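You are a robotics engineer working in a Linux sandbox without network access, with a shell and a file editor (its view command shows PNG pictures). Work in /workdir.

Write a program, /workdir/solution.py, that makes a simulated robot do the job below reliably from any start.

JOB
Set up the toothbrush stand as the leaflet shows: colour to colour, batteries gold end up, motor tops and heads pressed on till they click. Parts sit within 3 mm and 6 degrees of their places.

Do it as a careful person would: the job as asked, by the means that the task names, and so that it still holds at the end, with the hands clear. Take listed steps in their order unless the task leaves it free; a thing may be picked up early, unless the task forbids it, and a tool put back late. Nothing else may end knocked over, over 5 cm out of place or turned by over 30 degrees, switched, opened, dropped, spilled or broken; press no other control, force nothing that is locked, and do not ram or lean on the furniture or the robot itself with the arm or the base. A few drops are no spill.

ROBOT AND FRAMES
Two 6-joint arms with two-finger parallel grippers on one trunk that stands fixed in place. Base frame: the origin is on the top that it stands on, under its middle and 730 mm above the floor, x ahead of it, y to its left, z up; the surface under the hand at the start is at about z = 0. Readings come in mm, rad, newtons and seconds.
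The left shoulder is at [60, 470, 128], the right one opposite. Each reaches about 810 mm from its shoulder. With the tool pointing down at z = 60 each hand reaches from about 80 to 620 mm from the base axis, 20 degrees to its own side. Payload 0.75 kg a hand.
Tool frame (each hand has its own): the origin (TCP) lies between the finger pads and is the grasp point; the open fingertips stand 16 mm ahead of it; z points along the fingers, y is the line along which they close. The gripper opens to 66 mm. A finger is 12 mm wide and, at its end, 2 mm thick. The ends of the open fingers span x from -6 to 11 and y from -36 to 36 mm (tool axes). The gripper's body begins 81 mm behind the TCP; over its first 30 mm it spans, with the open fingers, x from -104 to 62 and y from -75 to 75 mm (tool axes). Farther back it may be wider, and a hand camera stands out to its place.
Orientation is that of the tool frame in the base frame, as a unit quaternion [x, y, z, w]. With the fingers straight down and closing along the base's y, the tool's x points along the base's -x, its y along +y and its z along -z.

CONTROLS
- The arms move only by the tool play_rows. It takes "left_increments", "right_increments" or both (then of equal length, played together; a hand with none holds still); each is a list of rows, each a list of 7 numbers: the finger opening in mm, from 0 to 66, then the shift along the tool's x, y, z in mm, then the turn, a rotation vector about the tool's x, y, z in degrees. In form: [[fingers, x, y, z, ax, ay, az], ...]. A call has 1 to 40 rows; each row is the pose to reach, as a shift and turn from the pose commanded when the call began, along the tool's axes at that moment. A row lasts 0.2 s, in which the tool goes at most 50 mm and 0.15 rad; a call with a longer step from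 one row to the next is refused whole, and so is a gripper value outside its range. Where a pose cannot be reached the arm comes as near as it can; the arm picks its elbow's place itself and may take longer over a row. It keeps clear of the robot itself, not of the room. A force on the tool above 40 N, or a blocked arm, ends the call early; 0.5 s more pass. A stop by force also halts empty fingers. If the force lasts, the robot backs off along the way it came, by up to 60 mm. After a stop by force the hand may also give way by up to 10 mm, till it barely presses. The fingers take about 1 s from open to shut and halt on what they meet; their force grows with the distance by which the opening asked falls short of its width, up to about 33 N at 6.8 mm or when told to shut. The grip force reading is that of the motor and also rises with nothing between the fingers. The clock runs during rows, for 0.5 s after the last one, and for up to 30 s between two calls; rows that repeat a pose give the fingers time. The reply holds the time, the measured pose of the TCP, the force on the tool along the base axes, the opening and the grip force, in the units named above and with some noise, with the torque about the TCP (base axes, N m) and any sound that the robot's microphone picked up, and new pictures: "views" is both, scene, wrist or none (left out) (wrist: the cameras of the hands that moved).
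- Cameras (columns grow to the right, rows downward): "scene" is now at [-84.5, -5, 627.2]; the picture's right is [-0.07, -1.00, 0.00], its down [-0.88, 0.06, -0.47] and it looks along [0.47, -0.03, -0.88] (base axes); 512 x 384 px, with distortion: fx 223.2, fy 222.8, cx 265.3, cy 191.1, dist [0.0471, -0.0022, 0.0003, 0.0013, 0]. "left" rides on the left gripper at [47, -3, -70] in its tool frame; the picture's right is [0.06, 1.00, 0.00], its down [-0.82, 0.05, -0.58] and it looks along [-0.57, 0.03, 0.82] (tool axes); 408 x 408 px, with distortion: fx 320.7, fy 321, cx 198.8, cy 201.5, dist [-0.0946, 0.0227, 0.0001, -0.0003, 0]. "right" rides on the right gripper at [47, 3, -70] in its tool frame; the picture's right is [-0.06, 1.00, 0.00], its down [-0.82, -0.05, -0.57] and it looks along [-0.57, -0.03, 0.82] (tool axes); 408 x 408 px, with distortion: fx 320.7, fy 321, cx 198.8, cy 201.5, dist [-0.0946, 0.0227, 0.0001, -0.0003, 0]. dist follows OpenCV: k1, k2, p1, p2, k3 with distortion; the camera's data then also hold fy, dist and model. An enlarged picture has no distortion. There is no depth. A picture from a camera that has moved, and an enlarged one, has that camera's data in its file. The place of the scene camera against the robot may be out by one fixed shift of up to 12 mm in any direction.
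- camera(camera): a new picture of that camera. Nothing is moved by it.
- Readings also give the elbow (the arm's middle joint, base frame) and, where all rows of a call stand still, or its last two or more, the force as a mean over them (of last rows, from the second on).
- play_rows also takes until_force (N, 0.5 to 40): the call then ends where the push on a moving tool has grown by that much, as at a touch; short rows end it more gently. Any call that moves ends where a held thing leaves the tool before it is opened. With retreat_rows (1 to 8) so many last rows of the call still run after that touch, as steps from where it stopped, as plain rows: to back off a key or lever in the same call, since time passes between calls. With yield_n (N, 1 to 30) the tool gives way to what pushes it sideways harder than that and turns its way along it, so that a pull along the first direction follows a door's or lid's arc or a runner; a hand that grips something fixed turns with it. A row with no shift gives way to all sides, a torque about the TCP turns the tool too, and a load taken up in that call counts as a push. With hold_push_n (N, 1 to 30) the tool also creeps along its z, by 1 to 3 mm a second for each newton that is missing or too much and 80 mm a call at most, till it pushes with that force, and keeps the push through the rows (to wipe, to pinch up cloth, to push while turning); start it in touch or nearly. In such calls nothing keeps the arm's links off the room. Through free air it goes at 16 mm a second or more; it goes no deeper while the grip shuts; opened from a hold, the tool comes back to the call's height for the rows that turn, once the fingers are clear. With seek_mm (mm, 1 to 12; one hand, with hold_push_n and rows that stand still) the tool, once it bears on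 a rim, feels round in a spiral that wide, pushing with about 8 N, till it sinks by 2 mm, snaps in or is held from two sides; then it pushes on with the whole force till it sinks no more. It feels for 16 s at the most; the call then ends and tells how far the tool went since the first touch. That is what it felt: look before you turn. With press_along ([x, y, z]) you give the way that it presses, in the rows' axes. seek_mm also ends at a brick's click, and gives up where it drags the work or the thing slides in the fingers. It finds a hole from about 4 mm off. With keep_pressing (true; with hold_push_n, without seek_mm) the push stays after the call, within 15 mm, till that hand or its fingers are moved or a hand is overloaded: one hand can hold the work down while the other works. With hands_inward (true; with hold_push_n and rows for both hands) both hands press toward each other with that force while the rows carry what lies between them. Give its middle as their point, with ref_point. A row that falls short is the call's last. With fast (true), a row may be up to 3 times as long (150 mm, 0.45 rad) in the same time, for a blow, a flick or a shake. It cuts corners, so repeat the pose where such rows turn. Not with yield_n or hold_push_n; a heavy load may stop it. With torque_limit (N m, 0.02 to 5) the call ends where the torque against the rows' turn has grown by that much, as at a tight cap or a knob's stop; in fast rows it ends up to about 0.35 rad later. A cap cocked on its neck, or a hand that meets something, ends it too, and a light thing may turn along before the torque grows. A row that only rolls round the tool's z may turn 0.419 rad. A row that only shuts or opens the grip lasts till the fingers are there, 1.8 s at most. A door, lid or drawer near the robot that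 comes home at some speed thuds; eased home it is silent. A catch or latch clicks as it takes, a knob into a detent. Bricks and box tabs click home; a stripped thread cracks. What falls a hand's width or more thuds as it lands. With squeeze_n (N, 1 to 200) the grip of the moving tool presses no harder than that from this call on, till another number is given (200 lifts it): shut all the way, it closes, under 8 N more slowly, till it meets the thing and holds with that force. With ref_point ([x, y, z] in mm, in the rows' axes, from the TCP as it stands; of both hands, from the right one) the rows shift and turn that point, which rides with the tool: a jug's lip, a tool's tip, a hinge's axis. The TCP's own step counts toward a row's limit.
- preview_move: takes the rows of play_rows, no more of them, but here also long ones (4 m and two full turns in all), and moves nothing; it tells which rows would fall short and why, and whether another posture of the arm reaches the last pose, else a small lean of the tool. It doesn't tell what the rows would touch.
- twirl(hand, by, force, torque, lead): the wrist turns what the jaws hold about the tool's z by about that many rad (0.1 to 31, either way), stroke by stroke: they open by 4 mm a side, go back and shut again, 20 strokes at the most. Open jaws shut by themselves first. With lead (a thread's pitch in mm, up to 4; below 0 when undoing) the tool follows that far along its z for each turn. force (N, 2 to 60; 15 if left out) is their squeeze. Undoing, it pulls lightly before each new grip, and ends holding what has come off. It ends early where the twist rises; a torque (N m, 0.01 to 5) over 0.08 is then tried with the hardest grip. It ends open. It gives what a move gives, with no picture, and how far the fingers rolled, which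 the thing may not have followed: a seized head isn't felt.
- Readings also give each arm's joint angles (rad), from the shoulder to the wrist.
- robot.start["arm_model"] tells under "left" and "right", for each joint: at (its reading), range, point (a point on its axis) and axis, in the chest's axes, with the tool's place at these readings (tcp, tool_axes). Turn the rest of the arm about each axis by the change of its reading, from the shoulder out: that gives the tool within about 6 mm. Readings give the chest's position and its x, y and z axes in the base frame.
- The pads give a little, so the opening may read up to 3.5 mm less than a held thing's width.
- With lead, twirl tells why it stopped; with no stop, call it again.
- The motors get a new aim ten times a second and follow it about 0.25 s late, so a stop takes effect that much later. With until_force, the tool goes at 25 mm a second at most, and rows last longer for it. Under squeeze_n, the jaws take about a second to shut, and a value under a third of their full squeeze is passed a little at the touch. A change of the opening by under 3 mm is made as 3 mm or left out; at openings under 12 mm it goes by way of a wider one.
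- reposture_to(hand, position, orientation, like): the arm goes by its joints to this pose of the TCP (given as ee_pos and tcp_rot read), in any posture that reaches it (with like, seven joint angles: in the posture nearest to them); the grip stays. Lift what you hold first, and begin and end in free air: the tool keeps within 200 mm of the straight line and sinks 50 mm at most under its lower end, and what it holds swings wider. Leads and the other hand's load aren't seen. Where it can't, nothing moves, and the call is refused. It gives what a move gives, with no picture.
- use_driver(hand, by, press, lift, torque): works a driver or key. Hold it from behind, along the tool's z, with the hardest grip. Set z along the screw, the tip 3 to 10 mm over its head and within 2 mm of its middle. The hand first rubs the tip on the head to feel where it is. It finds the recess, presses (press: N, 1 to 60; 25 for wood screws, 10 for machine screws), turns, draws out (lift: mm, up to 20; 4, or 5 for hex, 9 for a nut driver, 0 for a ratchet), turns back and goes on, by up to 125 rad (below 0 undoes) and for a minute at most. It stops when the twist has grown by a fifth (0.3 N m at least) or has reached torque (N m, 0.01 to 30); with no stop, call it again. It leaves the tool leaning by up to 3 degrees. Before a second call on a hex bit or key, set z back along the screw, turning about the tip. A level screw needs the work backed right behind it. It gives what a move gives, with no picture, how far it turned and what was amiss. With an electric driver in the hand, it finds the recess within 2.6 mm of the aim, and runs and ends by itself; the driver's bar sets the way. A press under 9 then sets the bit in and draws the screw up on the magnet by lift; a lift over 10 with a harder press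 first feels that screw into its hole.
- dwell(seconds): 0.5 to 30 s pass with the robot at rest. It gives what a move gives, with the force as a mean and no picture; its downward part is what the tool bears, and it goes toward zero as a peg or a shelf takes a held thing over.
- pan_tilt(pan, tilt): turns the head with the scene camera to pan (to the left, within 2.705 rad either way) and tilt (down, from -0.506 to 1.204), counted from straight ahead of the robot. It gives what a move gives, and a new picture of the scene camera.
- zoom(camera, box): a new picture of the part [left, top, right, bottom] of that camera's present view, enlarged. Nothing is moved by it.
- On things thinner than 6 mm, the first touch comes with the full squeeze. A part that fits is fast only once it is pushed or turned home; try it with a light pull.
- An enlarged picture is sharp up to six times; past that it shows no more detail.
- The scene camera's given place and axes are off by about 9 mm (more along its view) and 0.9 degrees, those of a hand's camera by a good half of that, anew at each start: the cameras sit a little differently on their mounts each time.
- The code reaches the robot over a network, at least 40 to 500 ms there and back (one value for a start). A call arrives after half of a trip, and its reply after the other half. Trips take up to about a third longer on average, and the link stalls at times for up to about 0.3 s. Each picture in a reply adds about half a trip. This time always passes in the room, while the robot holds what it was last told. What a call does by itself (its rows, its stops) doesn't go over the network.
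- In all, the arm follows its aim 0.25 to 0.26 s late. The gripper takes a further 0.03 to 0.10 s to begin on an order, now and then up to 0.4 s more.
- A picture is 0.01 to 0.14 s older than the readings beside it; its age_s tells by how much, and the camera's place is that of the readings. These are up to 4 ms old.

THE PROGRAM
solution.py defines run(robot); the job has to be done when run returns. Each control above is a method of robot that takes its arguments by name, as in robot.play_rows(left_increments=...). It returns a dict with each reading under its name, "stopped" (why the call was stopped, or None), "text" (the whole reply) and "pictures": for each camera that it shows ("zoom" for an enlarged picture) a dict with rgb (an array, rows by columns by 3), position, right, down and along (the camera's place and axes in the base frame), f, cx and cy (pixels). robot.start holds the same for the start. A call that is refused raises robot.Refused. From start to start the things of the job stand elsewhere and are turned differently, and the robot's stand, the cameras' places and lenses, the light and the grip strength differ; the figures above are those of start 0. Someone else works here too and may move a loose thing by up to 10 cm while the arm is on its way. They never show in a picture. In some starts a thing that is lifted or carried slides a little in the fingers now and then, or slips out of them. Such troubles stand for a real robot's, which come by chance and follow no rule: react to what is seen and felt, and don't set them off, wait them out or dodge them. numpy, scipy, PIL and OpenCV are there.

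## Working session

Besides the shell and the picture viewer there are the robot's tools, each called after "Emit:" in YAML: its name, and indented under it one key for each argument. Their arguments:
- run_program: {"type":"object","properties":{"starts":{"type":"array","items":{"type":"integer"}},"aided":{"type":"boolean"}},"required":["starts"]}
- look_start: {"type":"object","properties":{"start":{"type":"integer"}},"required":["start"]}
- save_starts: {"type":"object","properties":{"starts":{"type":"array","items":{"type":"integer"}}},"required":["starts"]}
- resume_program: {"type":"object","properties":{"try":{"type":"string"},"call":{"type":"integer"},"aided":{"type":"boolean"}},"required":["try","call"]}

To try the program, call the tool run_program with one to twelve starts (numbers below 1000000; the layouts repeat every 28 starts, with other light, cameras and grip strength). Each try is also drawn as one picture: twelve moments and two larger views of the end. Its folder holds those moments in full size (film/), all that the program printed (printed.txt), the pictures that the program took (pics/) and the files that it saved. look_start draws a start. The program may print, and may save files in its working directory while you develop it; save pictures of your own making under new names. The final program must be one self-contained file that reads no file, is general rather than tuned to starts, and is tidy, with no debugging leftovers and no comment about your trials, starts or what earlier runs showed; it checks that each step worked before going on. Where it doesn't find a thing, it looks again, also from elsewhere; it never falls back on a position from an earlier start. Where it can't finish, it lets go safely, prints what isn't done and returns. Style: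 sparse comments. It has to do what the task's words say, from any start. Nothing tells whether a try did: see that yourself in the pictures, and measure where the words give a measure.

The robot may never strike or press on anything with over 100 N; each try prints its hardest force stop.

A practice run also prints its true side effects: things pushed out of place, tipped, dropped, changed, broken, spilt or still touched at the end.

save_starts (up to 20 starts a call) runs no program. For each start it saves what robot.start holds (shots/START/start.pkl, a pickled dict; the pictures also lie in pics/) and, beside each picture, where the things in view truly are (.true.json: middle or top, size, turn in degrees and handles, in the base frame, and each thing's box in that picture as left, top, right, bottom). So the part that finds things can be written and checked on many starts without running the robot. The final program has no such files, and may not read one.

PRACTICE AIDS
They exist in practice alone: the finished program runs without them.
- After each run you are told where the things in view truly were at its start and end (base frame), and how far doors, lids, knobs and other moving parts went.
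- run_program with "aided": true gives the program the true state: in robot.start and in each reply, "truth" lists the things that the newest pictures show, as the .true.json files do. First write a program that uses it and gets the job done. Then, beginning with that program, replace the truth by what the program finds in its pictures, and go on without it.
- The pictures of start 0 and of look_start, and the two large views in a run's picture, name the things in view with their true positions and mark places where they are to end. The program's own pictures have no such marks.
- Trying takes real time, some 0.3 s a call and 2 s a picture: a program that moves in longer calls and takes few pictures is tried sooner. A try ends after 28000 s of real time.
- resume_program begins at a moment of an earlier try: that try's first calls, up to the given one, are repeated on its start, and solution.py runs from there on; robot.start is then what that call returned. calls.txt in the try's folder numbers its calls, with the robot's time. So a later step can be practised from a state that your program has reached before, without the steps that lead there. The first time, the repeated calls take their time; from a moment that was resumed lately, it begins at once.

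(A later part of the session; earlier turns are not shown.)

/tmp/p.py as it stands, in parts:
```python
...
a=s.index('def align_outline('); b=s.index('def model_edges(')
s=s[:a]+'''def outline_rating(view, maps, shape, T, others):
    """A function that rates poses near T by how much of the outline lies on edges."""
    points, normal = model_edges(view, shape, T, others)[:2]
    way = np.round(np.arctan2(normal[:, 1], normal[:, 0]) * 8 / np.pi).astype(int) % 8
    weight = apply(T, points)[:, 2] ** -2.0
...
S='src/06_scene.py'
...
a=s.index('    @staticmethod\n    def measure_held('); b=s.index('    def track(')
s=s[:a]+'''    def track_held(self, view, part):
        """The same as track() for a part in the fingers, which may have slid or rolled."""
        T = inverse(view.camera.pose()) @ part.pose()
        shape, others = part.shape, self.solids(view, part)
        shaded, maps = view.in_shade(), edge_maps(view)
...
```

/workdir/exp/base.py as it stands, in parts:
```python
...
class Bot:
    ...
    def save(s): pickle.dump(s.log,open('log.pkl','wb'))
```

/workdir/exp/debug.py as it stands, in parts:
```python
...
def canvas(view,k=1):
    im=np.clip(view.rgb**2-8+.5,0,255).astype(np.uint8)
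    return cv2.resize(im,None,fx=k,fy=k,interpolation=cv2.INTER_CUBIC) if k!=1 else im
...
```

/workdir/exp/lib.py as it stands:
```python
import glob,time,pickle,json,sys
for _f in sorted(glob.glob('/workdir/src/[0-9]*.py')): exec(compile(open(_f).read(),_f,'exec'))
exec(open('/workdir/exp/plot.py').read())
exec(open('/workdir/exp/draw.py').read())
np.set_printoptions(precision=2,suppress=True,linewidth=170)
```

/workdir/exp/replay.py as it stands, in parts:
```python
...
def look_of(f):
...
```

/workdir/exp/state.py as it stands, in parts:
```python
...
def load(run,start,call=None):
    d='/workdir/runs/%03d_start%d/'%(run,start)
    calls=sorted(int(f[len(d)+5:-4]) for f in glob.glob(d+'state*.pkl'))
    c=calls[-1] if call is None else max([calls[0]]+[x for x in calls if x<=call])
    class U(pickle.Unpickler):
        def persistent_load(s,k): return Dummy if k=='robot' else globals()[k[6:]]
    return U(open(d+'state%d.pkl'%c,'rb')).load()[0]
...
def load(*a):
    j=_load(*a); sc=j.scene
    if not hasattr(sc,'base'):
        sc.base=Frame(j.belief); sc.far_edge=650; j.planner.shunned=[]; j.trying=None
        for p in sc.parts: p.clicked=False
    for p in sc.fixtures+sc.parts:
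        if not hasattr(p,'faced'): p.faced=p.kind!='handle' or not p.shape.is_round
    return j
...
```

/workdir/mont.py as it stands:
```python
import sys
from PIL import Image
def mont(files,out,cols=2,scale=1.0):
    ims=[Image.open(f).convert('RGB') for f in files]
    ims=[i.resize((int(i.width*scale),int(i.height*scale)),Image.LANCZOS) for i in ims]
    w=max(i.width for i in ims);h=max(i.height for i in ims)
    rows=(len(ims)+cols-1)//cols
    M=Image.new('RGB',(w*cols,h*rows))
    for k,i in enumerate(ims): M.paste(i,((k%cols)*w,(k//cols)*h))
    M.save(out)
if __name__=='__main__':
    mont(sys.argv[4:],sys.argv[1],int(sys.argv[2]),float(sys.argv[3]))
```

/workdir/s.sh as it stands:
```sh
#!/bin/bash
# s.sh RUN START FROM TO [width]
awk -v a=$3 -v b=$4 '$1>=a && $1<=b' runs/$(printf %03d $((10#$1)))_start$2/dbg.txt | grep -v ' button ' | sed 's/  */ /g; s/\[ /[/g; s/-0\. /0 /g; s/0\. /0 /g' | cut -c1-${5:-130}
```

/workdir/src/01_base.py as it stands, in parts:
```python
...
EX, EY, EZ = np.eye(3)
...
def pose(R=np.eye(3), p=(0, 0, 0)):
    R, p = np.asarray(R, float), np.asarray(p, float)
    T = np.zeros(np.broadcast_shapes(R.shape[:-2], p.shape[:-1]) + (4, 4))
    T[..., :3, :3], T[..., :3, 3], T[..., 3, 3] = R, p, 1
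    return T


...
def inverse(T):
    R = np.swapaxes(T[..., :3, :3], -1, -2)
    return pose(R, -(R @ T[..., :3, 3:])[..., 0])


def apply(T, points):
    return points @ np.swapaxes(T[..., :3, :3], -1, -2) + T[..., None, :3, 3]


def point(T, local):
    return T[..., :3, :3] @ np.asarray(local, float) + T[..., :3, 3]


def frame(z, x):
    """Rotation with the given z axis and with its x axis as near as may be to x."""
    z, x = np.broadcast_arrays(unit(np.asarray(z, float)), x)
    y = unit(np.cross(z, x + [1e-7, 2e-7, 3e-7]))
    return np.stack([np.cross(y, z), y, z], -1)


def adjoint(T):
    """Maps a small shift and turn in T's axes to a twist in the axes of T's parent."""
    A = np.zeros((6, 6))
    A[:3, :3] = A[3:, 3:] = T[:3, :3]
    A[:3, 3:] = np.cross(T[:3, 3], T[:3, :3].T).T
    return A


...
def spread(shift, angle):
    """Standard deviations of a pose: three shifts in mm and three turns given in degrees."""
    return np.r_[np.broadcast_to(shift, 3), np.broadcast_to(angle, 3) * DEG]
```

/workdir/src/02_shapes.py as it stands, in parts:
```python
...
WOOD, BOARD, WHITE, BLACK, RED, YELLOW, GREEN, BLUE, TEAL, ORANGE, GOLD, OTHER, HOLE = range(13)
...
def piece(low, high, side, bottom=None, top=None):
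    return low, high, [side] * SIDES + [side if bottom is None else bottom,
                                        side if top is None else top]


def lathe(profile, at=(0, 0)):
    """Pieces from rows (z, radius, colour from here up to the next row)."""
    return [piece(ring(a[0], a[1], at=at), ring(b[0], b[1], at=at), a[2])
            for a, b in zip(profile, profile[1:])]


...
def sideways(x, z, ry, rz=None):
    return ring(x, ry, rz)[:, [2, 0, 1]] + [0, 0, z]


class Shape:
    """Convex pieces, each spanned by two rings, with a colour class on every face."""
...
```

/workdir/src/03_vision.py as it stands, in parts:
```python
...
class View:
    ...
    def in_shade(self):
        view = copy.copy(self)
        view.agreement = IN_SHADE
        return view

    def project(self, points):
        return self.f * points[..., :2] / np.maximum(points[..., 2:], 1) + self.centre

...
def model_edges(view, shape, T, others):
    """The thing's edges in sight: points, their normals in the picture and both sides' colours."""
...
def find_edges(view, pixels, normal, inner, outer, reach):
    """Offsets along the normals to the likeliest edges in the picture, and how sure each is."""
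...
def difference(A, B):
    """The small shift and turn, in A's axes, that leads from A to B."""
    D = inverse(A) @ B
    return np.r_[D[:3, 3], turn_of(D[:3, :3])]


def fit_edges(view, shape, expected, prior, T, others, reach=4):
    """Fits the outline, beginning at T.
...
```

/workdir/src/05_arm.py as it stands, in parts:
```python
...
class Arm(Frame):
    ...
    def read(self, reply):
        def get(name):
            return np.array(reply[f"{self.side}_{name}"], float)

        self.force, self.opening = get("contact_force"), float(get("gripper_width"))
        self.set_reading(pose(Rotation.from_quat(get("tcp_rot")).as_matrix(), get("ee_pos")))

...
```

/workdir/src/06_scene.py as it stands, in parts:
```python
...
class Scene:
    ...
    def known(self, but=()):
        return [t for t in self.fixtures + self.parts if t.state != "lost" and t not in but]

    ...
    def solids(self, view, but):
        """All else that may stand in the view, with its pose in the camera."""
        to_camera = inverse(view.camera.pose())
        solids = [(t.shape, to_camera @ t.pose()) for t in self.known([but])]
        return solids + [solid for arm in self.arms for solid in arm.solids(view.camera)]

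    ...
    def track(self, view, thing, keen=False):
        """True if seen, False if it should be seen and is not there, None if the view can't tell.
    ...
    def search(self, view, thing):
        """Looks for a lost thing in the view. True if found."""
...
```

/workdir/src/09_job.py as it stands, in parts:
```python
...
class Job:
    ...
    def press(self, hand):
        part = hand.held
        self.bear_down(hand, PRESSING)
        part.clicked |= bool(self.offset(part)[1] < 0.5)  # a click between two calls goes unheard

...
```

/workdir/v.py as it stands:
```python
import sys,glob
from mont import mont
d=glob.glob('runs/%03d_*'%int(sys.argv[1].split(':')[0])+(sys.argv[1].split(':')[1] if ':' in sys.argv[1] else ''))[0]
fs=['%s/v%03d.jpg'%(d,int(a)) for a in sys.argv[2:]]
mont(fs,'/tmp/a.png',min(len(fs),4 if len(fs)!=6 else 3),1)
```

```bash
cd /workdir && cat exp/replay.py && sed -n 1,23p exp/debug.py && grep -h -B3 "PERCHED" runs/04*/dbg.txt | grep -v button | grep -A1 " v[0-9]" | grep -v "^--" | awk '/PERCHED/{print prev " || " $0} {prev=$0}' | sed 's/  */ /g; s/\[ /[/g' | awk '{gsub(/[\[\]]/,""); a=$5;b=$6;c=$7; d=sqrt(a*a+b*b+c*c); if (d>2.5) print}' | cut -c1-150; grep -h PERCHED runs/04*/dbg.txt | wc -l
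```

```text
exec(open('/workdir/exp/lib.py').read())
from PIL import Image
DEBUG=0
def note(*a):
    if DEBUG: print(*a)
def picture(f):
    p=json.load(open(f[:-4]+'.json')); p['rgb']=np.array(Image.open(f).convert('RGB')); return p
START=pickle.load(open('/workdir/shots/0/start.pkl','rb'))
def new_scene(camera):
    B=Belief(); return Scene(B,Frame(B,None,camera,spread(8,.8)),[])
def survey_of(run):
    fs=sorted(glob.glob(run+'/pics/*.png')); k=[i for i,f in enumerate(fs) if f.endswith('scene.png')][1]
    wide=picture(fs[k]); zs=[]
    for f in fs[k+1:]:
        if 'zoom' not in f: break
        p=picture(f)
        if np.abs(np.subtract(p['position'],wide['position'])).max()>1 or len(zs)==12: break
        zs.append(p)
    M=np.zeros((1080,1952,3),np.float32); c=np.array([976,540.])
    for p in zs:
        s=1100/p['f']
        L=cv2.warpAffine(np.float32(p['rgb'])+1,np.array([[s,0,c[0]-s*p['cx']],[0,s,c[1]-s*p['cy']]]),(1952,1080),flags=cv2.INTER_LINEAR,borderValue=(np.nan,)*3)
        new=~np.isnan(L[...,0]); sh=new&(M[...,0]>0); M[new]=L[new]*(M[sh].mean(0)/L[sh].mean(0) if sh.sum()>200 else 1)
    sc=new_scene(seen_from(wide)); return sc,View(sc.head,np.uint8(M.clip(0,255)),1100,c)
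def look_of(f):
    d=pickle.load(open(f,'rb')); sc=new_scene(d['camera']); sc.head.put(None,d['camera']); sc.top=np.array([[0,0,-1.]])
    for t,(state,faced,T,P) in zip(sc.fixtures+sc.parts,d['things']):
        t.state=state; t.put(None,d['camera']@T); A=adjoint(t.local); sc.belief.P[t.slot,t.slot]=A@P@A.T
        if state=='set': t.parent=Frame(sc.belief); t.parent.state='loose'
        t.faced=faced
        if t.kind=='handle' and faced: t.shape=handle_shape(t.key,True)
    for t in sc.parts:
        if t.state=='held':
            F=d['camera']@d['fingers'][0][1]; hand=Frame(sc.belief,None,F); t.hang_on(hand); sc.head.hang_on(hand)
    old=sc.solids; sc.solids=lambda v,but: old(v,but)+[(fingers_shape(round(o,1)),T) for o,T in d['fingers']]
    return sc,View(sc.head,cv2.imdecode(d['rgb'],1),d['f'],d['centre']),(sc.fixtures+sc.parts)[d['target']]
def overlay(sc,v,k=1,only=None):
    im=canvas(v,k)
    for th in only or sc.known(): draw(im,v,th.shape,inverse(v.camera.pose())@th.pose(),sc.solids(v,th),k=k)
    return im
def closeup(f,size=400,mm=22,at=None,thing=None,track=True,edges=True):
    sc,v,t=look_of(f); t=t if thing is None else [x for x in sc.known() if x.name==thing][0]
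    r=sc.track(v,t) if track else None
    T=inverse(v.camera.pose())@t.pose(); p=point(T,t.shape.middle if at is None else at); u=v.project(p); k=size/2/(mm*v.f/p[2])
    M=np.array([[k,0,size/2-k*u[0]],[0,k,size/2-k*u[1]]]); im=cv2.warpAffine(canvas(v),M,(size,size),flags=cv2.INTER_CUBIC)
    if edges:
        for q in v.project(apply(T,model_edges(v,t.shape,T,sc.solids(v,t))[0]))*k+M[:,2]: cv2.circle(im,tuple(int(a+.5) for a in q),1,(255,0,255),-1)
    cv2.putText(im,'%s %s'%(f[-7:-4],r),(3,14),0,.5,(255,255,0)); return im
import pickle, time, traceback, os, sys, io
DEBUG=0
np.set_printoptions(precision=1,suppress=True,linewidth=250)
_N=[0]; _CALLS=[0]; _T0=time.time()
def note(*a):
    with open('dbg.txt','a') as f: print('%d'%_CALLS[0],*a,file=f)
def canvas(view,k=1):
    im=np.clip(view.rgb**2-8+.5,0,255).astype(np.uint8)
    return cv2.resize(im,None,fx=k,fy=k,interpolation=cv2.INTER_CUBIC) if k!=1 else im
def snap(scene,view,tag='',res={}):
    im=canvas(view)
    for th in scene.known():
        T=inverse(view.camera.pose())@th.pose()
        if not view.shows(view.project(apply(T,th.shape.skin[0][::10]))).any(): continue
        pts=model_edges(view,th.shape,T,scene.solids(view,th))[0]
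        u=(view.project(apply(T,pts))+.5).astype(int); im[u[:,1],u[:,0]]={True:(255,0,255),False:(255,0,0),None:(0,255,255)}[res.get(th)]
    _N[0]+=1; cv2.putText(im,'%d %s'%(_N[0],tag),(3,14),0,.5,(255,255,0)); cv2.imwrite('v%03d.jpg'%_N[0],im[...,::-1],[1,92]); return _N[0]
def dump_look(scene,view,hand,thing):
    C=inverse(view.camera.pose()); things=scene.fixtures+scene.parts
    d=dict(rgb=cv2.imencode('.png',canvas(view))[1],f=view.f,centre=view.centre,target=things.index(thing),camera=view.camera.pose(),
      things=[(t.state,t.faced,C@t.pose(),scene.belief.doubt(view.camera,t)) for t in things],fingers=[(a.opening,C@a.pose()) for a in scene.arms if view.camera in(a.camera,scene.head)])
    pickle.dump(d,open('l%03d.pkl'%(_N[0]+1),'wb'))
    return view.camera.pose(),C@thing.pose()
478 v153 True d 3.6 -0.3 -2.7 0.2 2.4 -0.4 cam 0.2 n4 || 478 PERCHED green head 2.9 0. 2.9 -0.3
576 v188 True d 3.1 0.2 -3. 0.4 1.8 -1.2 cam 0.2 n3 || 576 PERCHED yellow head 2.6 1.7 1.9 0.2
590 v193 True d 3.5 0.2 -2.7 -0.3 2.1 1.2 cam 0.2 n4 || 590 PERCHED green head 2.8 0.7 2.3 0.1
746 v245 True d 2.6 0.2 -2.1 -0.4 1.7 2.  cam 0.0 n2 || 746 PERCHED red head 2.4 1.1 2. 3.1
540 v161 True d 3.5 0.2 -2.5 0.4 2.2 -1.5 cam 0.3 n3 || 540 PERCHED green head 2.8 1.3 2.5 -1.9
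650 v195 True d 3.2 -0.5 -2.8 1.4 2. -2.9 cam 0.2 n5 || 650 PERCHED yellow head 2.6 2.1 2.2 -2.1
722 v218 True d 2.7 0.4 -2.1 -0.5 1.9 0.9 cam 0.1 n2 || 722 PERCHED red head 2.4 1.4 2.2 1.7
548 v177 True d 3.1 0.3 -2.5 -0.6 1.9 1.2 cam 0.3 n2 || 548 PERCHED blue head 2.4 1.5 2.2 0.2
590 v192 True d 3.1 0.4 -2.6 -0.7 1.7 2.3 cam 0.1 n4 || 590 PERCHED green head 2.3 1.9 2.5 2. 
743 v239 True d 3.5 0.3 -3.3 -0.4 1.5 0.8 cam 0.0 n1 || 743 PERCHED red head 2.9 1.8 2.4 -0.7
511 v165 True d 3.8 -0. -2.9 0.5 2.4 -1.2 cam 0.3 n4 || 511 PERCHED green head 3.1 0.5 2.6 -0.4
635 v210 True d 2.8 0.1 -2.3 0.3 1.9 -1.4 cam 0.0 n2 || 635 PERCHED yellow head 2.5 2.1 2.3 -0.1
507 v158 True d 3. -0. -2.4 -0.4 1.9 1.7 cam 0.1 n2 || 507 PERCHED blue head 2.6 1.4 2.6 0. 
554 v172 True d 3.8 0.1 -3.2 0.6 2.4 -1.4 cam 0.2 n4 || 554 PERCHED green head 3.1 1.2 2.8 0.6
674 v212 True d 3.3 0.4 -2.8 -0.3 1.9 0.3 cam 0.0 n1 || 674 PERCHED red head 3. 0.9 2.5 0.5
699 v232 True d 4. 0.1 -3.5 0.6 2.3 -1.8 cam 0.2 n2 || 699 PERCHED red head 3.3 1.2 2.4 -0. 
566 v190 True d 2.7 -0.1 -2.3 0.3 1.7 0.2 cam 0.2 n3 || 566 PERCHED blue head 2.5 0.2 1.8 -0. 
727 v240 True d 3.1 0.4 -2.7 -0.2 1.8 0.5 cam 0.0 n3 || 727 PERCHED red head 3.1 1.3 2.5 2.6
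701 v219 True d 3.6 0.3 -3.1 -0.6 1.7 1.6 cam 0.3 n5 || 701 PERCHED green head 2.9 1.2 2.1 2.2
588 v196 True d 3.3 -0.1 -2.8 0.4 1.8 -0.9 cam 0.1 n3 || 588 PERCHED green head 2.9 1.4 2.3 -0.3
585 v183 True d 3.4 0.2 -3. 0.5 1.8 -1.7 cam 0.3 n5 || 585 PERCHED green head 2.8 0.9 2.3 -4. 
649 v204 True d 3.5 0.2 -3. -0.2 2. 0.9 cam 0.1 n2 || 649 PERCHED red head 3. 0.4 2.2 2.7
624 v198 True d 4.1 0.4 -3.6 -0.8 1.9 2.2 cam 0.3 n5 || 624 PERCHED green head 3.4 1.2 2.2 2. 
749 v243 True d 3.6 0.7 -3.7 -0.5 2.3 -0.3 cam 0.2 n2 || 749 PERCHED red head 3. 1.9 1.9 -2.6
513 v168 True d 3.8 0.5 -3. -0.7 2.2 0.7 cam 0.2 n3 || 513 PERCHED blue head 2.9 1.7 2.6 -0.9
608 v198 True d 3.1 0.3 -2.4 -0.6 1.9 1.4 cam 0.1 n2 || 608 PERCHED yellow head 2.7 1.9 2.2 2.6
653 v212 True d 3.9 0.6 -3.7 -0.9 1.8 2.2 cam 0.0 n1 || 653 PERCHED red head 3. 2.2 2.9 -0.9
520 v165 True d 3.5 0.1 -2.4 0.4 2. -1.4 cam 0.3 n4 || 520 PERCHED green head 2.8 0.9 2.6 -3. 
626 v185 True d 3.8 -0.8 -4. -0.2 1.4 1.2 cam 0.2 n3 || 626 PERCHED blue head 2.9 0.9 2.3 1.3
674 v201 True d 3.7 -0.6 -3.3 1.4 2.3 -3.1 cam 0.4 n5 || 674 PERCHED green head 3.1 1.1 2.6 11.5
764 v228 True d 4.9 0.5 -4.5 -0.7 3.2 2.2 cam 0.2 n2 || 764 PERCHED red head 3.5 -2.7 3.4 1.9
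834 v253 True d 2.1 -0.2 -2.1 0.3 1. -0.2 cam 0.1 n5 || 834 PERCHED yellow head 2.2 1.9 1.9 -1.6
540 v175 True d 3.9 0.1 -3.2 0.5 2.2 -0.9 cam 0.2 n4 || 540 PERCHED green head 3.1 1.4 2.4 -0.4
591 v193 True d 3.3 0. -2.8 0.3 2. -0.1 cam 0.3 n3 || 591 PERCHED yellow head 2.7 2.2 1.7 -0.2
779 v261 True d 3.3 -0. -2.6 0.2 1.1 -0.7 cam 0.2 n3 || 779 PERCHED blue head 3.4 0.9 3.1 -0.2
512 v165 True d 3.4 -0.8 -2.9 1.1 2. -0.8 cam 0.1 n4 || 512 PERCHED green head 3.1 2.5 2.8 0.1
509 v164 True d 4. -0.1 -3.3 0.4 2.2 -1.1 cam 0.2 n4 || 509 PERCHED green head 3.2 0.6 2.6 -2.1
672 v215 True d 3.4 0.1 -3.3 0.5 1.6 -1.2 cam 0.1 n2 || 672 PERCHED red head 2.9 1. 2.1 -1.7
633 v205 True d 5.2 0.2 -4.4 0.2 3.8 -0.5 cam 0.2 n3 || 633 PERCHED blue head 4.2 -2.1 4.4 -1. 
1211 v353 True d 2.9 0.3 -2.9 -0.1 1.8 -0.1 cam 0.1 n1 || 1211 PERCHED red head 1.5 3.3 2.1 -0.7
509 v166 True d 3.6 -0.2 -3. 0.5 1.9 -0.5 cam 0.3 n4 || 509 PERCHED green head 2.8 0.9 2.4 -0.4
612 v201 True d 2.8 0.1 -2.5 0.3 1.5 -2.  cam 0.1 n3 || 612 PERCHED yellow head 2.5 0.6 2.1 -0. 
566 v198 True d 3.5 0.2 -3.3 0.8 1.8 -3.2 cam 0.1 n4 || 566 PERCHED green head 3. 0.4 2.2 -1.1
630 v219 True d 3.2 0.4 -2.6 -0.4 1.9 0.6 cam 0.0 n1 || 630 PERCHED red head 2.7 1.2 2.5 -0.6
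693 v241 True d 2.5 0.3 -2.1 -0.4 1.7 0.9 cam 0.0 n2 || 693 PERCHED yellow head 2.3 1.3 2.2 -0.2
623 v215 True d 5.9 -0.4 -5.6 1.4 3.1 -3.5 cam 0.1 n4 || 623 PERCHED green head 4.6 -1.8 2.8 18.5
522 v159 True d 3.4 -0. -2.7 0.3 1.9 -0.7 cam 0.1 n3 || 522 PERCHED green head 2.6 1.5 1.9 -2. 
579 v178 True d 3.1 -0.1 -2.2 0.9 2.4 -0.8 cam 0.1 n2 || 579 PERCHED blue head 2.3 1.7 2.9 0.9
635 v196 True d 3.2 -0.6 -2.6 1.1 1.9 -2.  cam 0.2 n5 || 635 PERCHED yellow head 2.5 1.9 2.2 -0.3
98
```

```bash
cd /workdir && python3 - <<'EOF'
import re,glob,numpy as np
rows=[]
for f in sorted(glob.glob('runs/04*/dbg.txt')):
    L=open(f).read().split('\n'); down=None;snap=False;press=[]
    for l in L:
        if '=====' in l: down=None;snap=False;press=[]
        if ' down [' in l: down=[float(x) for x in re.findall(r'-?\d+\.?\d*',l.split('down')[1])]
        if ' press ' in l: press.append([float(x) for x in re.findall(r'-?\d+\.?\d*',l.split('press')[1])])
        if 'SOUND' in l and 'snap' in l: snap=True
        m=re.search(r'SET (\w+) head \[(.*)\] (\w+)',l)
        if m:
            v=[float(x) for x in m.group(2).split()]
            rows.append((f[5:-8],m.group(1),down[2] if down else None,v,m.group(3),snap,press))
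P=[r for r in rows if r[2] is not None]
print('perch', len(P),'snapped',sum(r[5] for r in P))
for name,sel in (('not snapped',[r for r in P if not r[5]]),('snapped',[r for r in P if r[5]])):
    if sel: print(name,'down',np.percentile([r[2] for r in sel],[0,5,25,50,75,95,100]).round(1),'set up',np.percentile([r[3][1] for r in sel],[0,5,25,50,75,95,100]).round(1),'aside',np.percentile([r[3][0] for r in sel],[50,95,100]),'tilt',np.percentile([r[3][2] for r in sel],[50,95,100]))
F=[r for r in rows if r[2] is None]
print('fasten',len(F),'snap',sum(r[5] for r in F),'clicked',sum(r[4]=='True' for r in F))
print('snap force',np.unique([r[6][-1][0] for r in F if r[5] and r[6]],return_counts=True))
print('travel',np.percentile([r[6][-1][3] for r in F if r[5] and r[6]],[0,5,50,95,100]))
for r in F:
    if not r[5]: print(r[0],r[1],r[3],r[4],[(p[0],p[3]) for p in r[6]])
for r in P:
    if r[3][1]<2 or r[5]: print('low',r[0],r[1],r[2],r[3],r[4],r[5],[(p[0],p[3],p[-1]) for p in r[6]][-4:])
EOF
```

```text
perch 99 snapped 2
not snapped down [-0.3  1.2  2.1  2.9  3.9  6.1  6.5] set up [-0.5  0.2  1.7  2.7  3.7  5.3  9.5] aside [0.8  2.14 6.  ] tilt [0.9  1.94 2.4 ]
snapped down [-0.7 -0.3  1.4  3.6  5.7  7.4  7.8] set up [-0.2 -0.2  0.   0.2  0.5  0.7  0.7] aside [0.05  0.095 0.1  ] tilt [0.1  0.19 0.2 ]
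fasten 95 snap 93 clicked 93
snap force (array([10., 14.]), array([ 9, 83]))
travel [-3.4  -2.59 -0.45  5.79  6.7 ]
040_start47 yellow [1.0, -1.0, 1.3, 4.8] False []
042_start71 green [1.1, -0.6, 1.9, 2.1] False []
low 040_start46 green 0.7 [0.8, -0.5, 0.6, 0.1] False False [(3.0, 3.8, 6.1), (5.0, 1.9, 12.6), (6.5, 1.4, 11.6), (7.5, 1.0, 16.2)]
low 040_start46 blue 2.5 [0.5, 1.1, 1.2, 0.2] False False [(3.0, 6.8, 6.8), (5.0, 4.1, 6.1), (6.5, 2.6, 11.6), (7.5, 1.5, 9.2)]
low 040_start47 blue 1.9 [1.2, 1.3, 0.5, -0.3] False False [(3.0, 6.8, 8.3), (5.0, 3.2, 7.0), (6.5, 1.7, 10.1), (7.5, 1.6, 14.3)]
low 040_start47 green 2.0 [0.7, 1.5, 0.2, 0.4] False False [(3.0, 7.0, 6.9), (5.0, 4.0, 8.1), (6.5, 1.8, 6.2), (7.5, 1.2, 15.6)]
low 040_start59 green 2.5 [1.3, 0.9, 1.1, -0.3] False False [(3.0, 8.0, 5.7), (5.0, 5.0, 7.3), (6.5, 3.0, 9.9), (7.5, 2.5, 13.8)]
low 040_start59 blue 3.2 [0.8, 1.0, 1.2, 0.3] False False [(3.0, 3.7, 6.2), (5.0, 2.8, 7.6), (6.5, 2.7, 11.6), (7.5, 2.5, 11.0)]
low 040_start60 blue 2.4 [0.8, 1.6, 1.2, -0.2] False False [(3.0, 5.4, 4.4), (5.0, 4.0, 7.4), (6.5, 3.1, 11.6), (7.5, 2.8, 12.9)]
low 040_start61 green 1.7 [1.4, 0.9, 1.0, -0.6] False False [(3.0, 6.9, 7.6), (5.0, 4.4, 5.9), (6.5, 2.2, 7.7), (7.5, 1.9, 14.4)]
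low 040_start61 blue 2.1 [1.6, 0.7, 1.6, -0.1] False False [(3.0, 5.8, 6.0), (5.0, 3.6, 10.4), (6.5, 3.2, 10.7), (7.5, 2.9, 13.0)]
low 040_start61 red 1.3 [0.9, 0.2, 0.9, -0.6] False False [(3.0, 6.9, 3.7), (5.0, 3.8, 7.1), (6.5, 1.3, 13.3), (7.5, 1.0, 14.5)]
low 041_start64 blue 0.9 [1.0, 0.2, 0.4, -0.5] False False [(3.0, 3.4, 5.8), (5.0, 2.1, 12.5), (6.5, 1.7, 15.5), (7.5, 1.3, 10.7)]
low 041_start65 blue 2.4 [0.5, 1.9, 0.3, 0.4] False False [(3.0, 7.8, 8.4), (5.0, 7.5, 7.4), (6.5, 3.6, 4.9), (7.5, 2.6, 12.4)]
low 041_start66 green 2.7 [1.1, 1.7, 0.8, -0.9] False False [(3.0, 7.2, 4.1), (5.0, 3.8, 4.8), (6.5, 2.8, 10.0), (7.5, 2.3, 9.8)]
low 041_start66 blue 2.6 [1.1, 0.8, 0.7, 0.6] False False [(3.0, 7.0, 7.0), (5.0, 4.6, 6.6), (6.5, 3.2, 10.2), (7.5, 2.6, 9.4)]
low 041_start66 yellow 1.9 [1.3, 0.8, 0.8, -0.4] False False [(3.0, 8.3, 3.9), (5.0, 7.2, 5.2), (6.5, 3.9, 7.8), (7.5, 2.4, 14.0)]
low 041_start66 red 2.9 [0.6, 1.8, 0.5, -0.5] False False [(3.0, 6.5, 6.7), (5.0, 4.1, 6.3), (6.5, 2.7, 5.9), (7.5, 2.3, 12.8)]
low 041_start67 yellow 1.3 [0.9, 1.5, 0.5, 0.7] False False [(3.0, 6.6, 3.4), (5.0, 3.8, 5.8), (6.5, 1.8, 11.1), (7.5, 0.7, 13.3)]
low 042_start70 green 1.4 [0.9, 1.2, 0.7, -1.2] False False [(3.0, 0.9, 3.1), (5.0, 3.8, 5.2), (6.5, 6.0, 11.4), (7.5, 6.7, 10.8)]
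low 042_start70 blue 1.9 [1.0, 0.4, 1.3, -1.4] False False [(3.0, 2.2, 5.4), (5.0, 3.3, 8.3), (6.5, 4.8, 9.3), (7.5, 5.3, 12.9)]
low 042_start70 yellow 2.4 [1.0, 1.9, 0.2, -0.9] False False [(3.0, 0.9, 5.1), (5.0, 4.0, 0.9), (6.5, 5.9, 11.0), (7.5, 6.7, 12.6)]
low 042_start70 red 0.7 [2.6, 1.0, 1.4, -0.9] False False [(3.0, 2.7, 6.1), (5.0, 4.0, 9.8), (6.5, 5.4, 9.8), (7.5, 5.5, 11.2)]
low 042_start71 yellow 1.7 [0.8, 1.9, 0.6, -0.3] False False [(3.0, 0.2, 5.1), (5.0, 0.7, 8.0), (6.5, 4.1, 6.7), (7.5, 5.5, 12.6)]
low 042_start72 red 2.8 [2.3, 1.7, 1.8, -0.0] False False [(3.0, 2.9, 7.7), (5.0, 3.6, 13.4), (6.5, 3.7, 14.4), (7.5, 4.3, 11.0)]
low 043_start74 green 2.3 [0.8, 1.9, 0.5, -0.5] False False [(3.0, 0.2, 5.1), (5.0, 1.0, 7.7), (6.5, 4.2, 5.9), (7.5, 5.6, 8.3)]
low 043_start74 blue 2.5 [0.7, -0.4, 0.4, -0.3] False False [(3.0, 2.2, 5.9), (5.0, 3.6, 8.6), (6.5, 4.1, 13.1), (7.5, 4.2, 14.2)]
low 043_start74 yellow 2.1 [0.7, 1.7, 0.2, 0.1] False False [(3.0, 4.2, 6.5), (5.0, 5.6, 5.2), (6.5, 5.5, 10.7), (7.5, 6.5, 12.0)]
low 043_start75 blue 0.5 [0.9, 0.9, 0.8, -0.8] False False [(3.0, 0.2, 6.3), (5.0, 3.6, 5.8), (6.5, 5.9, 12.9), (7.5, 6.3, 10.5)]
low 043_start75 blue -0.3 [0.9, 0.2, 1.1, 0.3] False False [(3.0, 2.7, 4.4), (5.0, 3.2, 8.4), (6.5, 3.7, 13.7), (7.5, 3.9, 12.6)]
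low 043_start75 yellow 2.0 [0.9, 1.0, 1.0, -0.4] False False [(3.0, 1.1, 4.6), (5.0, 2.2, 11.6), (6.5, 2.6, 9.8), (7.5, 2.6, 12.4)]
low 043_start75 red 1.5 [0.9, 0.2, 0.6, -0.1] False False [(3.0, 3.0, 6.8), (5.0, 3.2, 6.3), (6.5, 4.4, 10.5), (7.5, 4.9, 13.9)]
low 043_start84 green 2.3 [0.7, 1.9, 0.4, -0.3] False False [(3.0, 0.3, 4.5), (5.0, 3.1, 7.4), (6.5, 5.1, 6.8), (7.5, 5.1, 10.4)]
low 043_start84 yellow 2.2 [0.8, 1.7, 0.9, -0.5] False False [(3.0, 1.3, 7.1), (5.0, 4.6, 2.3), (6.5, 6.2, 10.9), (7.5, 6.6, 9.4)]
low 043_start85 blue 2.4 [1.4, 1.7, 1.6, 0.6] False False [(3.0, 1.6, 6.2), (5.0, 3.9, 6.6), (6.5, 5.7, 7.7), (7.5, 6.1, 11.3)]
low 043_start85 yellow 2.9 [0.5, 1.7, 0.3, 0.4] False False [(3.0, 0.5, 5.5), (5.0, 3.5, 5.8), (6.5, 5.2, 7.1), (7.5, 5.5, 12.6)]
low 043_start86 blue -0.7 [0.0, -0.2, 0.2, -0.6] True True [(3.0, 2.5, 3.3), (5.0, 4.2, 9.9), (6.5, 5.6, 9.3), (7.5, 8.0, 10.7)]
low 043_start86 green 2.0 [2.1, 0.5, 2.3, 3.3] False False [(3.0, 1.8, 3.0), (5.0, 5.1, 5.2), (6.5, 6.6, 12.3), (7.5, 6.8, 12.8)]
low 043_start86 green 7.8 [0.1, 0.7, 0.0, 0.8] True True []
low 043_start86 red 2.1 [0.8, 1.6, 0.6, 0.7] False False [(3.0, 0.8, 5.8), (5.0, 3.1, 8.0), (6.5, 5.0, 11.6), (7.5, 5.4, 10.6)]
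low 043_start87 blue 2.1 [0.6, 1.8, 1.1, -0.1] False False [(3.0, 0.2, 5.6), (5.0, 3.0, 6.8), (6.5, 4.4, 11.0), (7.5, 5.0, 10.1)]
```

```bash
cd /workdir && ./s.sh 43 84 725 756 120; sed -n '/def read_front/,/def unexplained/p' src/06_scene.py | head -22
```

```text
725 v237 True d [0.3 -0.2 0.8 0 0.1 0.5] cam 1.1 n11 
726 v238 None d [0.1 0.1 0.1 0 0 0 ] cam 0.2 n1 
728 v239 True d [0 -0.2 -0.1 0 0.1 0 ] cam 0.2 n11 
729 v240 True d [0.2 0.1 0.1 0 0.3 0 ] cam 0.3 n2 
731 v241 True d [0.3 -0.1 -0.3 0 -0.1 1. ] cam 0.5 n13 
732 v242 None d [0 0 0 0 0 0.] cam 0.1 n2 
734 v243 True d [0 0.1 -0.2 0 0 0.5] cam 0.2 n13 
735 v244 None d [0 0 0.1 0 0 0 ] cam 0.1 n2 
738 v245 True d [-0.7 -0.1 0.5 -0.1 0 -0.3] cam 0.9 n15 
739 v246 None d [0.1 0.1 0.1 0 0 0 ] cam 0.2 n3 
741 v247 True d [0 0 -0.1 0 0 -0.3] cam 0.2 n15 
742 v248 None d [0.1 0.1 0.2 0 0 0 ] cam 0.3 n3 
744 v249 True d [2. 0.7 0.9 0.2 -0.2 0.3] cam 1.3 n11 
745 v250 None d [-0.1 0 0 0 0 0 ] cam 0.1 n5 
747 v251 True d [-1.8 0.3 0 0 0.3 0 ] cam 1.1 n5 
748 v252 True d [0.1 -0.3 -0.4 0 0 0.3] cam 0.5 n3 
751 v253 True d [0 1.8 -0.8 0.2 0 0.1] cam 1.7 n7 
752 v254 None d [-0.1 -0.1 -0.2 -0.1 0 0 ] cam 0.4 n4 
754 v255 True d [0.2 -1.3 1.5 -0.2 -0.1 -0.2] cam 1.8 n12 
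755 v256 None d [0.1 0.1 0 0 0 0 ] cam 0.1 n2 
755 REVIEW [('tube', '0.2', '0.5'), ('red handle', '-0.8', '0.7'), ('yellow handle', '0.2', '0.7'), ('green handle', '-0
756 ===== stand 1092s
756 end stand loose [279.1 -21.9 22.6] tilt 0.1 yaw -90.3
756 end leaflet loose [556.9 -21.8 135.3] tilt 0.2 yaw -88.4
756 end board loose [290.4 239.2 10 ] tilt 0.0 yaw -90.4
756 end board loose [276.6 -288.3 11. ] tilt 0.1 yaw -93.2
756 end beaker set [307.1 32.1 52.8] tilt 0.5 yaw -240.1
756 end tube set [307.2 -75.4 70.9] tilt 0.7 yaw -90.2
756 end red handle set [245. 59.5 54.8] tilt 0.1 yaw -91.2
756 end yellow handle set [244.7 5.7 54.8] tilt 0.3 yaw -90.2
756 end green handle set [244.6 -48.6 54.7] tilt 0.0 yaw -91.3
756 end blue handle set [243.8 -103. 54.7] tilt 0.2 yaw -88.9
756 end red top set [245.7 59.7 122.2] tilt 0.3 yaw -165.6
756 end yellow top set [244.9 5.7 122.3] tilt 0.4 yaw 30.3
756 end green top set [245.2 -48.5 122.3] tilt 0.3 yaw -106.6
756 end blue top set [244.3 -103. 122.4] tilt 0.2 yaw -196.5
756 end red head set [244.2 59.9 171. ] tilt 0.7 yaw -91.5
756 end yellow head set [243. 5.5 171.2] tilt 0.4 yaw -90.7
756 end green head set [243.4 -48.4 171.3] tilt 0.1 yaw -91.4
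756 end blue head set [242.5 -102.9 171.3] tilt 0.1 yaw -90.1
756 end battery set [244.5 -102.4 82.8] tilt 0.5 yaw 61.8
756 end battery set [245.1 5.6 82.4] tilt 0.4 yaw -255.5
756 end battery set [245.4 59.7 82.4] tilt 0.3 yaw 75.1
756 end battery set [244.8 -48.7 82.9] tilt 0.6 yaw -150.8
756 time 1092
    def read_front(self, view, part, others):
        """Measures where round a part its button or bristles are, or notes where they are not."""
        T = inverse(view.camera.pose()) @ part.pose()
        eye = inverse(T)[:3, 3] - EZ * BUTTON_Z
        size = view.f / np.linalg.norm(eye) * np.hypot(*unit(eye)[:2])
        if size < 0.5:
            return
        score = (button_scores if part.kind == "handle" else tuft_scores)(view, part, T, others)
        best = score.argmax()
        part.unseen &= score > -0.3
        half_hidden = not (score[best - 12] and score[best - 348])
        if half_hidden or score[best] < 0.3:
            return
        angle = best - 180 + np.average(wrap(np.arange(360) - best, 360),
                                        weights=np.maximum(score - 0.85 * score[best], 0))
        sigma = (2.7 + 0.7 / size - 2 * unit(eye[:2]) @ CIRCLE[best, :2]) / score[best] * DEG
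        sigma *= 0.7 if part.kind == "head" else 0.9
        measured = T @ flat(0, 0, angle * DEG)
        if part.shape.is_round:
            part.local = part.local @ inverse(T) @ measured
            part.loosen(spread(0, [0, 0, 20]))
            part.shape = handle_shape(part.key, True)
```

```bash
cd /workdir && cat > /tmp/t1.py <<'EOF'
exec(open('/workdir/exp/replay.py').read())
ims=[]
for f in ['runs/043_start75/l205.pkl','runs/043_start86/l215.pkl','runs/043_start75/l353.pkl','runs/043_start84/l166.pkl']:
    sc,v,t=look_of(f)
    for k in sc.known():
        if k is not t and k.state=='set': sc.track(v,k)
    T=inverse(v.camera.pose())@t.pose()
    p=point(T,t.shape.middle); u=v.project(p); size=800; k=size/2/(38*v.f/p[2])
    M=np.array([[k,0,200-k*u[0]],[0,k,size/2-k*u[1]]]); im=cv2.warpAffine(canvas(v),M,(400,size),flags=cv2.INTER_CUBIC)
    for q in v.project(apply(T,model_edges(v,t.shape,T,sc.solids(v,t))[0]))*k+M[:,2]: cv2.circle(im,tuple(int(a+.5) for a in q),1,(255,0,255),-1)
    ims.append(im)
Image.fromarray(np.hstack(ims)).save('/tmp/a.png')
EOF
python3 /tmp/t1.py
```

```text
(no output)
```

View /tmp/a.png

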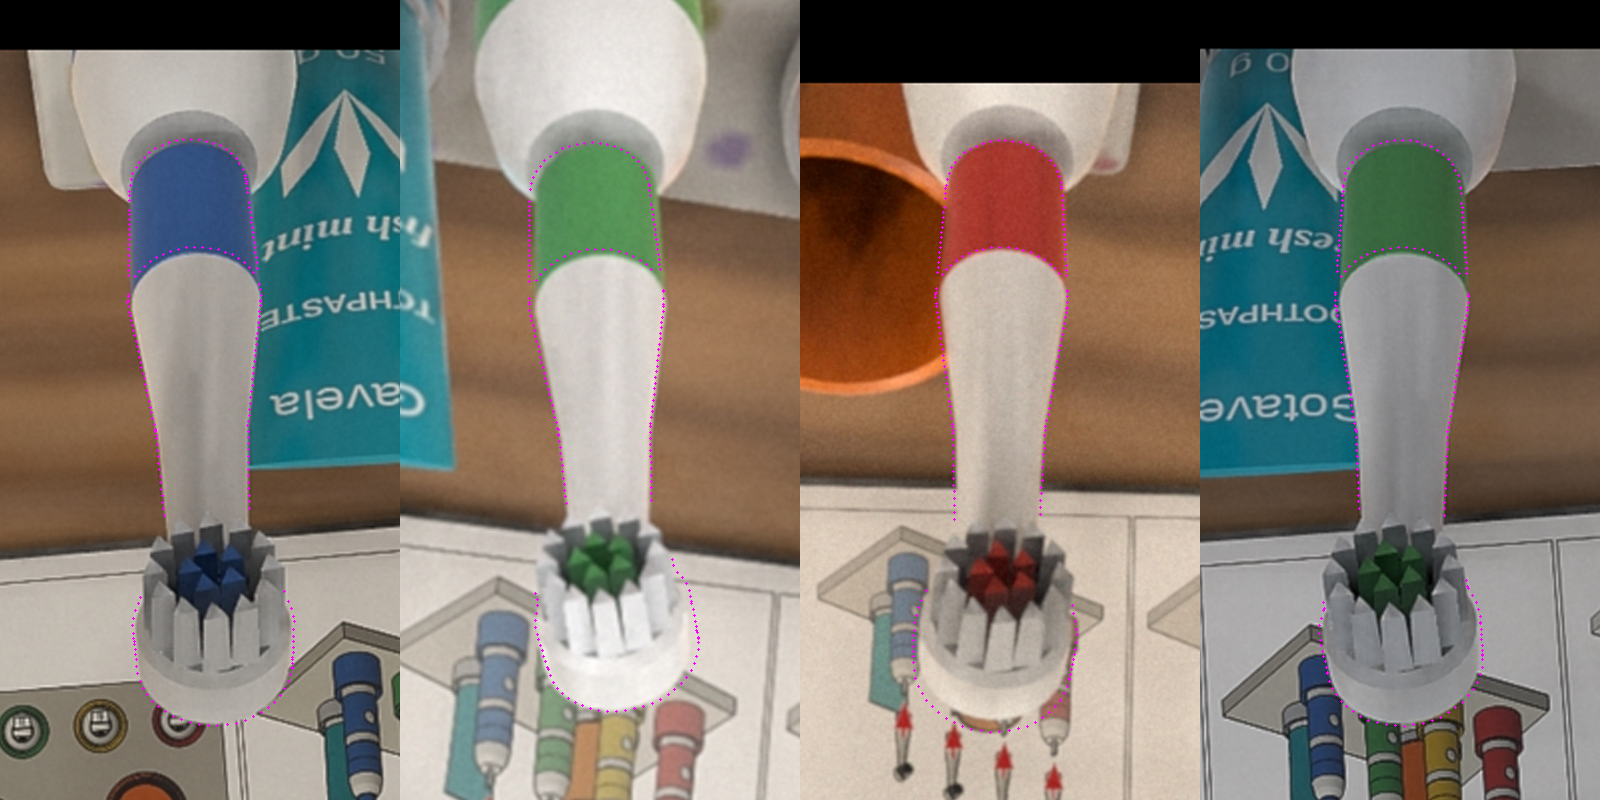

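```bash
cd /workdir && cat > /tmp/t2.py <<'EOF'
exec(open('/workdir/exp/replay.py').read())
import sys
def collect():
    out={'zoom':[],'wide':[],'held':[],'loose':[]}
    for f in sorted(glob.glob('runs/04[1-3]*/l*.pkl')):
        d=pickle.load(open(f,'rb'))
        if not 14<=d['target']<18: continue
        st=d['things'][d['target']][0]
        out['held' if st=='held' else 'loose' if st=='loose' else 'zoom' if d['f']>700 else 'wide'].append(f)
    return out
try: S=pickle.load(open('/tmp/S.pkl','rb'))
except: S=collect(); pickle.dump(S,open('/tmp/S.pkl','wb'))
print({k:len(v) for k,v in S.items()})
def resid(f,tight):
    sc,v,t=look_of(f)
    if t.state=='held': v=v.in_shade()
    T=inverse(v.camera.pose())@t.pose(); others=sc.solids(v,t)
    ray=pose(frame(inverse(T)[:3,3]-t.shape.middle,EX),t.shape.middle)
    A=adjoint(ray)*spread([1,1,.05 if tight else 2],0); B=adjoint(pose(p=t.shape.middle))*spread(0,[.3,.3,1] if tight else [2,2,2])
    prior=A@A.T+B@B.T
    fit=fit_edges(v,t.shape,T,prior,T,others,4)
    if not fit: return None
    F=fit[0]; pts,n,inner,outer,iso=model_edges(v,t.shape,F,others)
    px=v.project(apply(F,pts)); off,sure=find_edges(v,px,n,inner,outer,5)
    mm=off*apply(F,pts)[:,2]/v.f
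    up=(n*(v.project(apply(F,pts+EZ*.1))-px)).sum(1)/(0.1*v.f/apply(F,pts)[:,2])
    return np.c_[pts,mm,sure,up,iso]
for key,tight in (('zoom',1),('wide',1),('held',0)):
    R=np.vstack([r for r in (resid(f,tight) for f in S[key][::max(1,len(S[key])//70)]) if r is not None]); R=R[R[:,4]>.3]
    print(key)
    side=np.abs(R[:,5])<.25
    print(' side',' '.join('%d:%.2f'%(z,np.median(R[side&(R[:,2]>=z)&(R[:,2]<z+4),3])) for z in range(0,68,4) if (side&(R[:,2]>=z)&(R[:,2]<z+4)).sum()>20))
    for name,m in (('foot',(R[:,2]<.5)&(np.abs(R[:,5])>.4)),('border',(np.abs(R[:,2]-17.5)<1.6)&(np.abs(R[:,5])>.4)),('crown',(R[:,2]>63)&(np.abs(R[:,5])>.4))):
        if m.sum()>10: print(' ',name,m.sum(),'dz %.2f'%np.median(R[m,3]/R[m,5]))
EOF
python3 /tmp/t2.py
```

```text
Traceback (most recent call last):
  File "/tmp/t2.py", line 11, in <module>
    try: S=pickle.load(open('/tmp/S.pkl','rb'))
                       ~~~~^^^^^^^^^^^^^^^^^^^
FileNotFoundError: [Errno 2] No such file or directory: '/tmp/S.pkl'

During handling of the above exception, another exception occurred:

Traceback (most recent call last):
  File "/tmp/t2.py", line 12, in <module>
    except: S=collect(); pickle.dump(S,open('/tmp/S.pkl','wb'))
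              ~~~~~~~^^
  File "/tmp/t2.py", line 7, in collect
    if not 14<=d['target']<18: continue
               ~^^^^^^^^^^
TypeError: tuple indices must be integers or slices, not str
```

```bash
cd /workdir && sed -i 's#/l\*.pkl#/l[0-9]*.pkl#' /tmp/t2.py && python3 /tmp/t2.py
```

```text
{'zoom': 130, 'wide': 201, 'held': 591, 'loose': 763}
zoom
 side 0:0.04 4:0.04 8:-0.02 12:-0.10 16:-0.17 20:-0.12 24:-0.09 28:-0.07 32:-0.04 36:-0.09 40:-0.10 44:-0.10 48:-0.08 52:-0.14 56:-0.22 60:-0.20 64:-0.18
  foot 1686 dz 0.10
  border 2149 dz 0.44
  crown 2151 dz -0.22
wide
 side 0:0.17 4:0.08 8:0.04 12:-0.02 16:-0.07 20:-0.02 24:0.01 28:0.03 32:0.06 36:-0.01 40:-0.01 44:-0.01 48:0.03 52:-0.12 56:-0.25 60:-0.12 64:-0.12
  foot 930 dz -0.85
  border 1118 dz 0.45
  crown 1911 dz -0.14
held
 side 0:0.04 4:-0.03 8:0.05 12:-0.11 16:-0.17 20:-0.13 24:-0.11 28:-0.09 32:-0.05 36:-0.06 40:-0.06 44:-0.05 48:-0.07 52:-0.07 56:-0.01 60:-0.01 64:0.01
  foot 633 dz 0.17
  border 963 dz 0.02
  crown 1668 dz -0.03
```

```bash
cd /workdir && cat > /tmp/t3.py <<'EOF'
src=open('/tmp/t2.py').read().split("for key,tight in")[0]
exec(src)
from multiprocessing import Pool
def make(p):
    def head_shape(colour):
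        neck = lathe([(0, p[0], colour), (p[1], p[2], WHITE), (p[3], p[4], WHITE), (55, p[5])])
        brush = [piece(sideways(p[6], p[8], p[9]), sideways(p[7], p[8], p[9]), WHITE),
             piece(sideways(p[10], p[8], p[11]), sideways(p[6], p[8], p[11]), WHITE, OTHER)]
        return Shape(neck + brush,[])
    return head_shape
V=[]
for key,tight,n in (('zoom',1,60),('held',0,60),('loose',0,40)):
    for f in S[key][::max(1,len(S[key])//n)]:
        sc,v,t=look_of(f)
        if key=='loose' and v.f<400: continue
        if t.state=='held': v=v.in_shade()
        V.append((key,tight,v,inverse(v.camera.pose())@t.pose(),sc.solids(v,t),t.key))
def one(a):
    i,p=a; key,tight,v,T,others,colour=V[i]; shape=make(p)(colour)
    ray=pose(frame(inverse(T)[:3,3]-shape.middle,EX),shape.middle)
    A=adjoint(ray)*spread([1,1,.2 if tight else 2.5],0); B=adjoint(pose(p=shape.middle))*spread(0,[.3,.3,1] if tight else [2,2,2])
    fit=fit_edges(v,shape,T,A@A.T+B@B.T,T,others,4)
    if not fit: return np.nan,np.zeros(6)
    F=fit[0]; pts,n,inner,outer,iso=model_edges(v,shape,F,others)
    off,sure=find_edges(v,v.project(apply(F,pts)),n,inner,outer,4)
    return np.average(off**2/(off**2+.7**2),weights=sure+1e-6),difference(T,F)
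keys=np.array([v[0] for v in V])
pool=Pool(4)
def cost(p,show=False):
    r=pool.map(one,[(i,p) for i in range(len(V))]); c=np.array([x[0] for x in r])
    if show:
        print(np.round(p,2).tolist(),{k:round(float(np.nanmean(c[keys==k])),4) for k in set(keys)},flush=True)
        D=np.array([x[1] for x in r]); print('  held shift',np.median(np.linalg.norm(D[keys=='held',:3],axis=1)).round(2),np.median(D[keys=='held'],0).round(3))
    return np.nanmean(c)
p=np.array([6.35,17.5,6.8,35.3,4.4,3.45,-2.1,3.2,59.9,6.85,-10.35,5.95]); cost(p,1)
p=np.array([6.45,18,6.55,35.3,4.3,3.35,-2.1,3.2,59.9,6.65,-10.35,5.85]); c0=cost(p,1)
step=np.array([.1,.3,.1,1,.1,.1,.3,.2,.2,.1,.3,.15])
for it in range(2):
    for k in range(len(p)):
        e=np.eye(len(p))[k]*step[k]; a,b=cost(p-e),cost(p+e); curv=a+b-2*c0
        s=np.clip((a-b)/(2*curv),-1.5,1.5) if curv>0 else np.sign(a-b)
        c=cost(p+s*e)
        if c<c0: p,c0=p+s*e,c
    cost(p,1)
EOF
nproc; time OMP_NUM_THREADS=1 OPENBLAS_NUM_THREADS=1 python3 /tmp/t3.py
```

```text
2
{'zoom': 130, 'wide': 201, 'held': 591, 'loose': 763}
[6.35, 17.5, 6.8, 35.3, 4.4, 3.45, -2.1, 3.2, 59.9, 6.85, -10.35, 5.95] {np.str_('zoom'): 0.3659, np.str_('held'): 0.2879, np.str_('loose'): 0.2771}
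  held shift 0.17 [ 0.   -0.01 -0.02 -0.    0.    0.  ]
[6.45, 18.0, 6.55, 35.3, 4.3, 3.35, -2.1, 3.2, 59.9, 6.65, -10.35, 5.85] {np.str_('zoom'): 0.2242, np.str_('held'): 0.3213, np.str_('loose'): 0.2692}
  held shift 1.25 [-0.19 -0.3   0.98  0.01 -0.01  0.01]
[6.38, 17.55, 6.7, 35.62, 4.3, 3.33, -2.1, 3.01, 59.6, 6.65, -10.35, 5.85] {np.str_('zoom'): 0.1528, np.str_('held'): 0.2801, np.str_('loose'): 0.2026}
  held shift 1.14 [-0.23 -0.24  0.93  0.01 -0.01  0.  ]
[6.43, 17.55, 6.64, 35.33, 4.3, 3.27, -1.94, 2.98, 59.7, 6.59, -10.35, 5.75] {np.str_('zoom'): 0.129, np.str_('held'): 0.2433, np.str_('loose'): 0.1947}
  held shift 1.37 [-0.18 -0.21  1.14  0.01 -0.01  0.  ]
real	4m42.703s
user	8m56.036s
sys	0m1.347s
```

```bash
cd /workdir && sed -i 's/^p=np.array(\[6.35.*$//; s/^p=np.array(\[6.45,18.*$/p=np.array([6.45,17.6,6.58,35.33,4.27,3.25,-1.94,2.98,59.7,6.56,-10.35,5.75]); c0=cost(p,1)/; s/^step=np.array(\(.*\))$/step=np.array(\1)*.7/' /tmp/t3.py && (OMP_NUM_THREADS=1 OPENBLAS_NUM_THREADS=1 python3 /tmp/t3.py > /tmp/t3.out 2>&1 &) ; python3 v.py 43:75 223 && python3 - <<'EOF'
from PIL import Image
im=Image.open('/workdir/runs/043_start75/v223.jpg'); print(im.size); im.crop((500,0,1500,700)).save('/tmp/a.png')
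EOF
```

```text
(2440, 1080)
```

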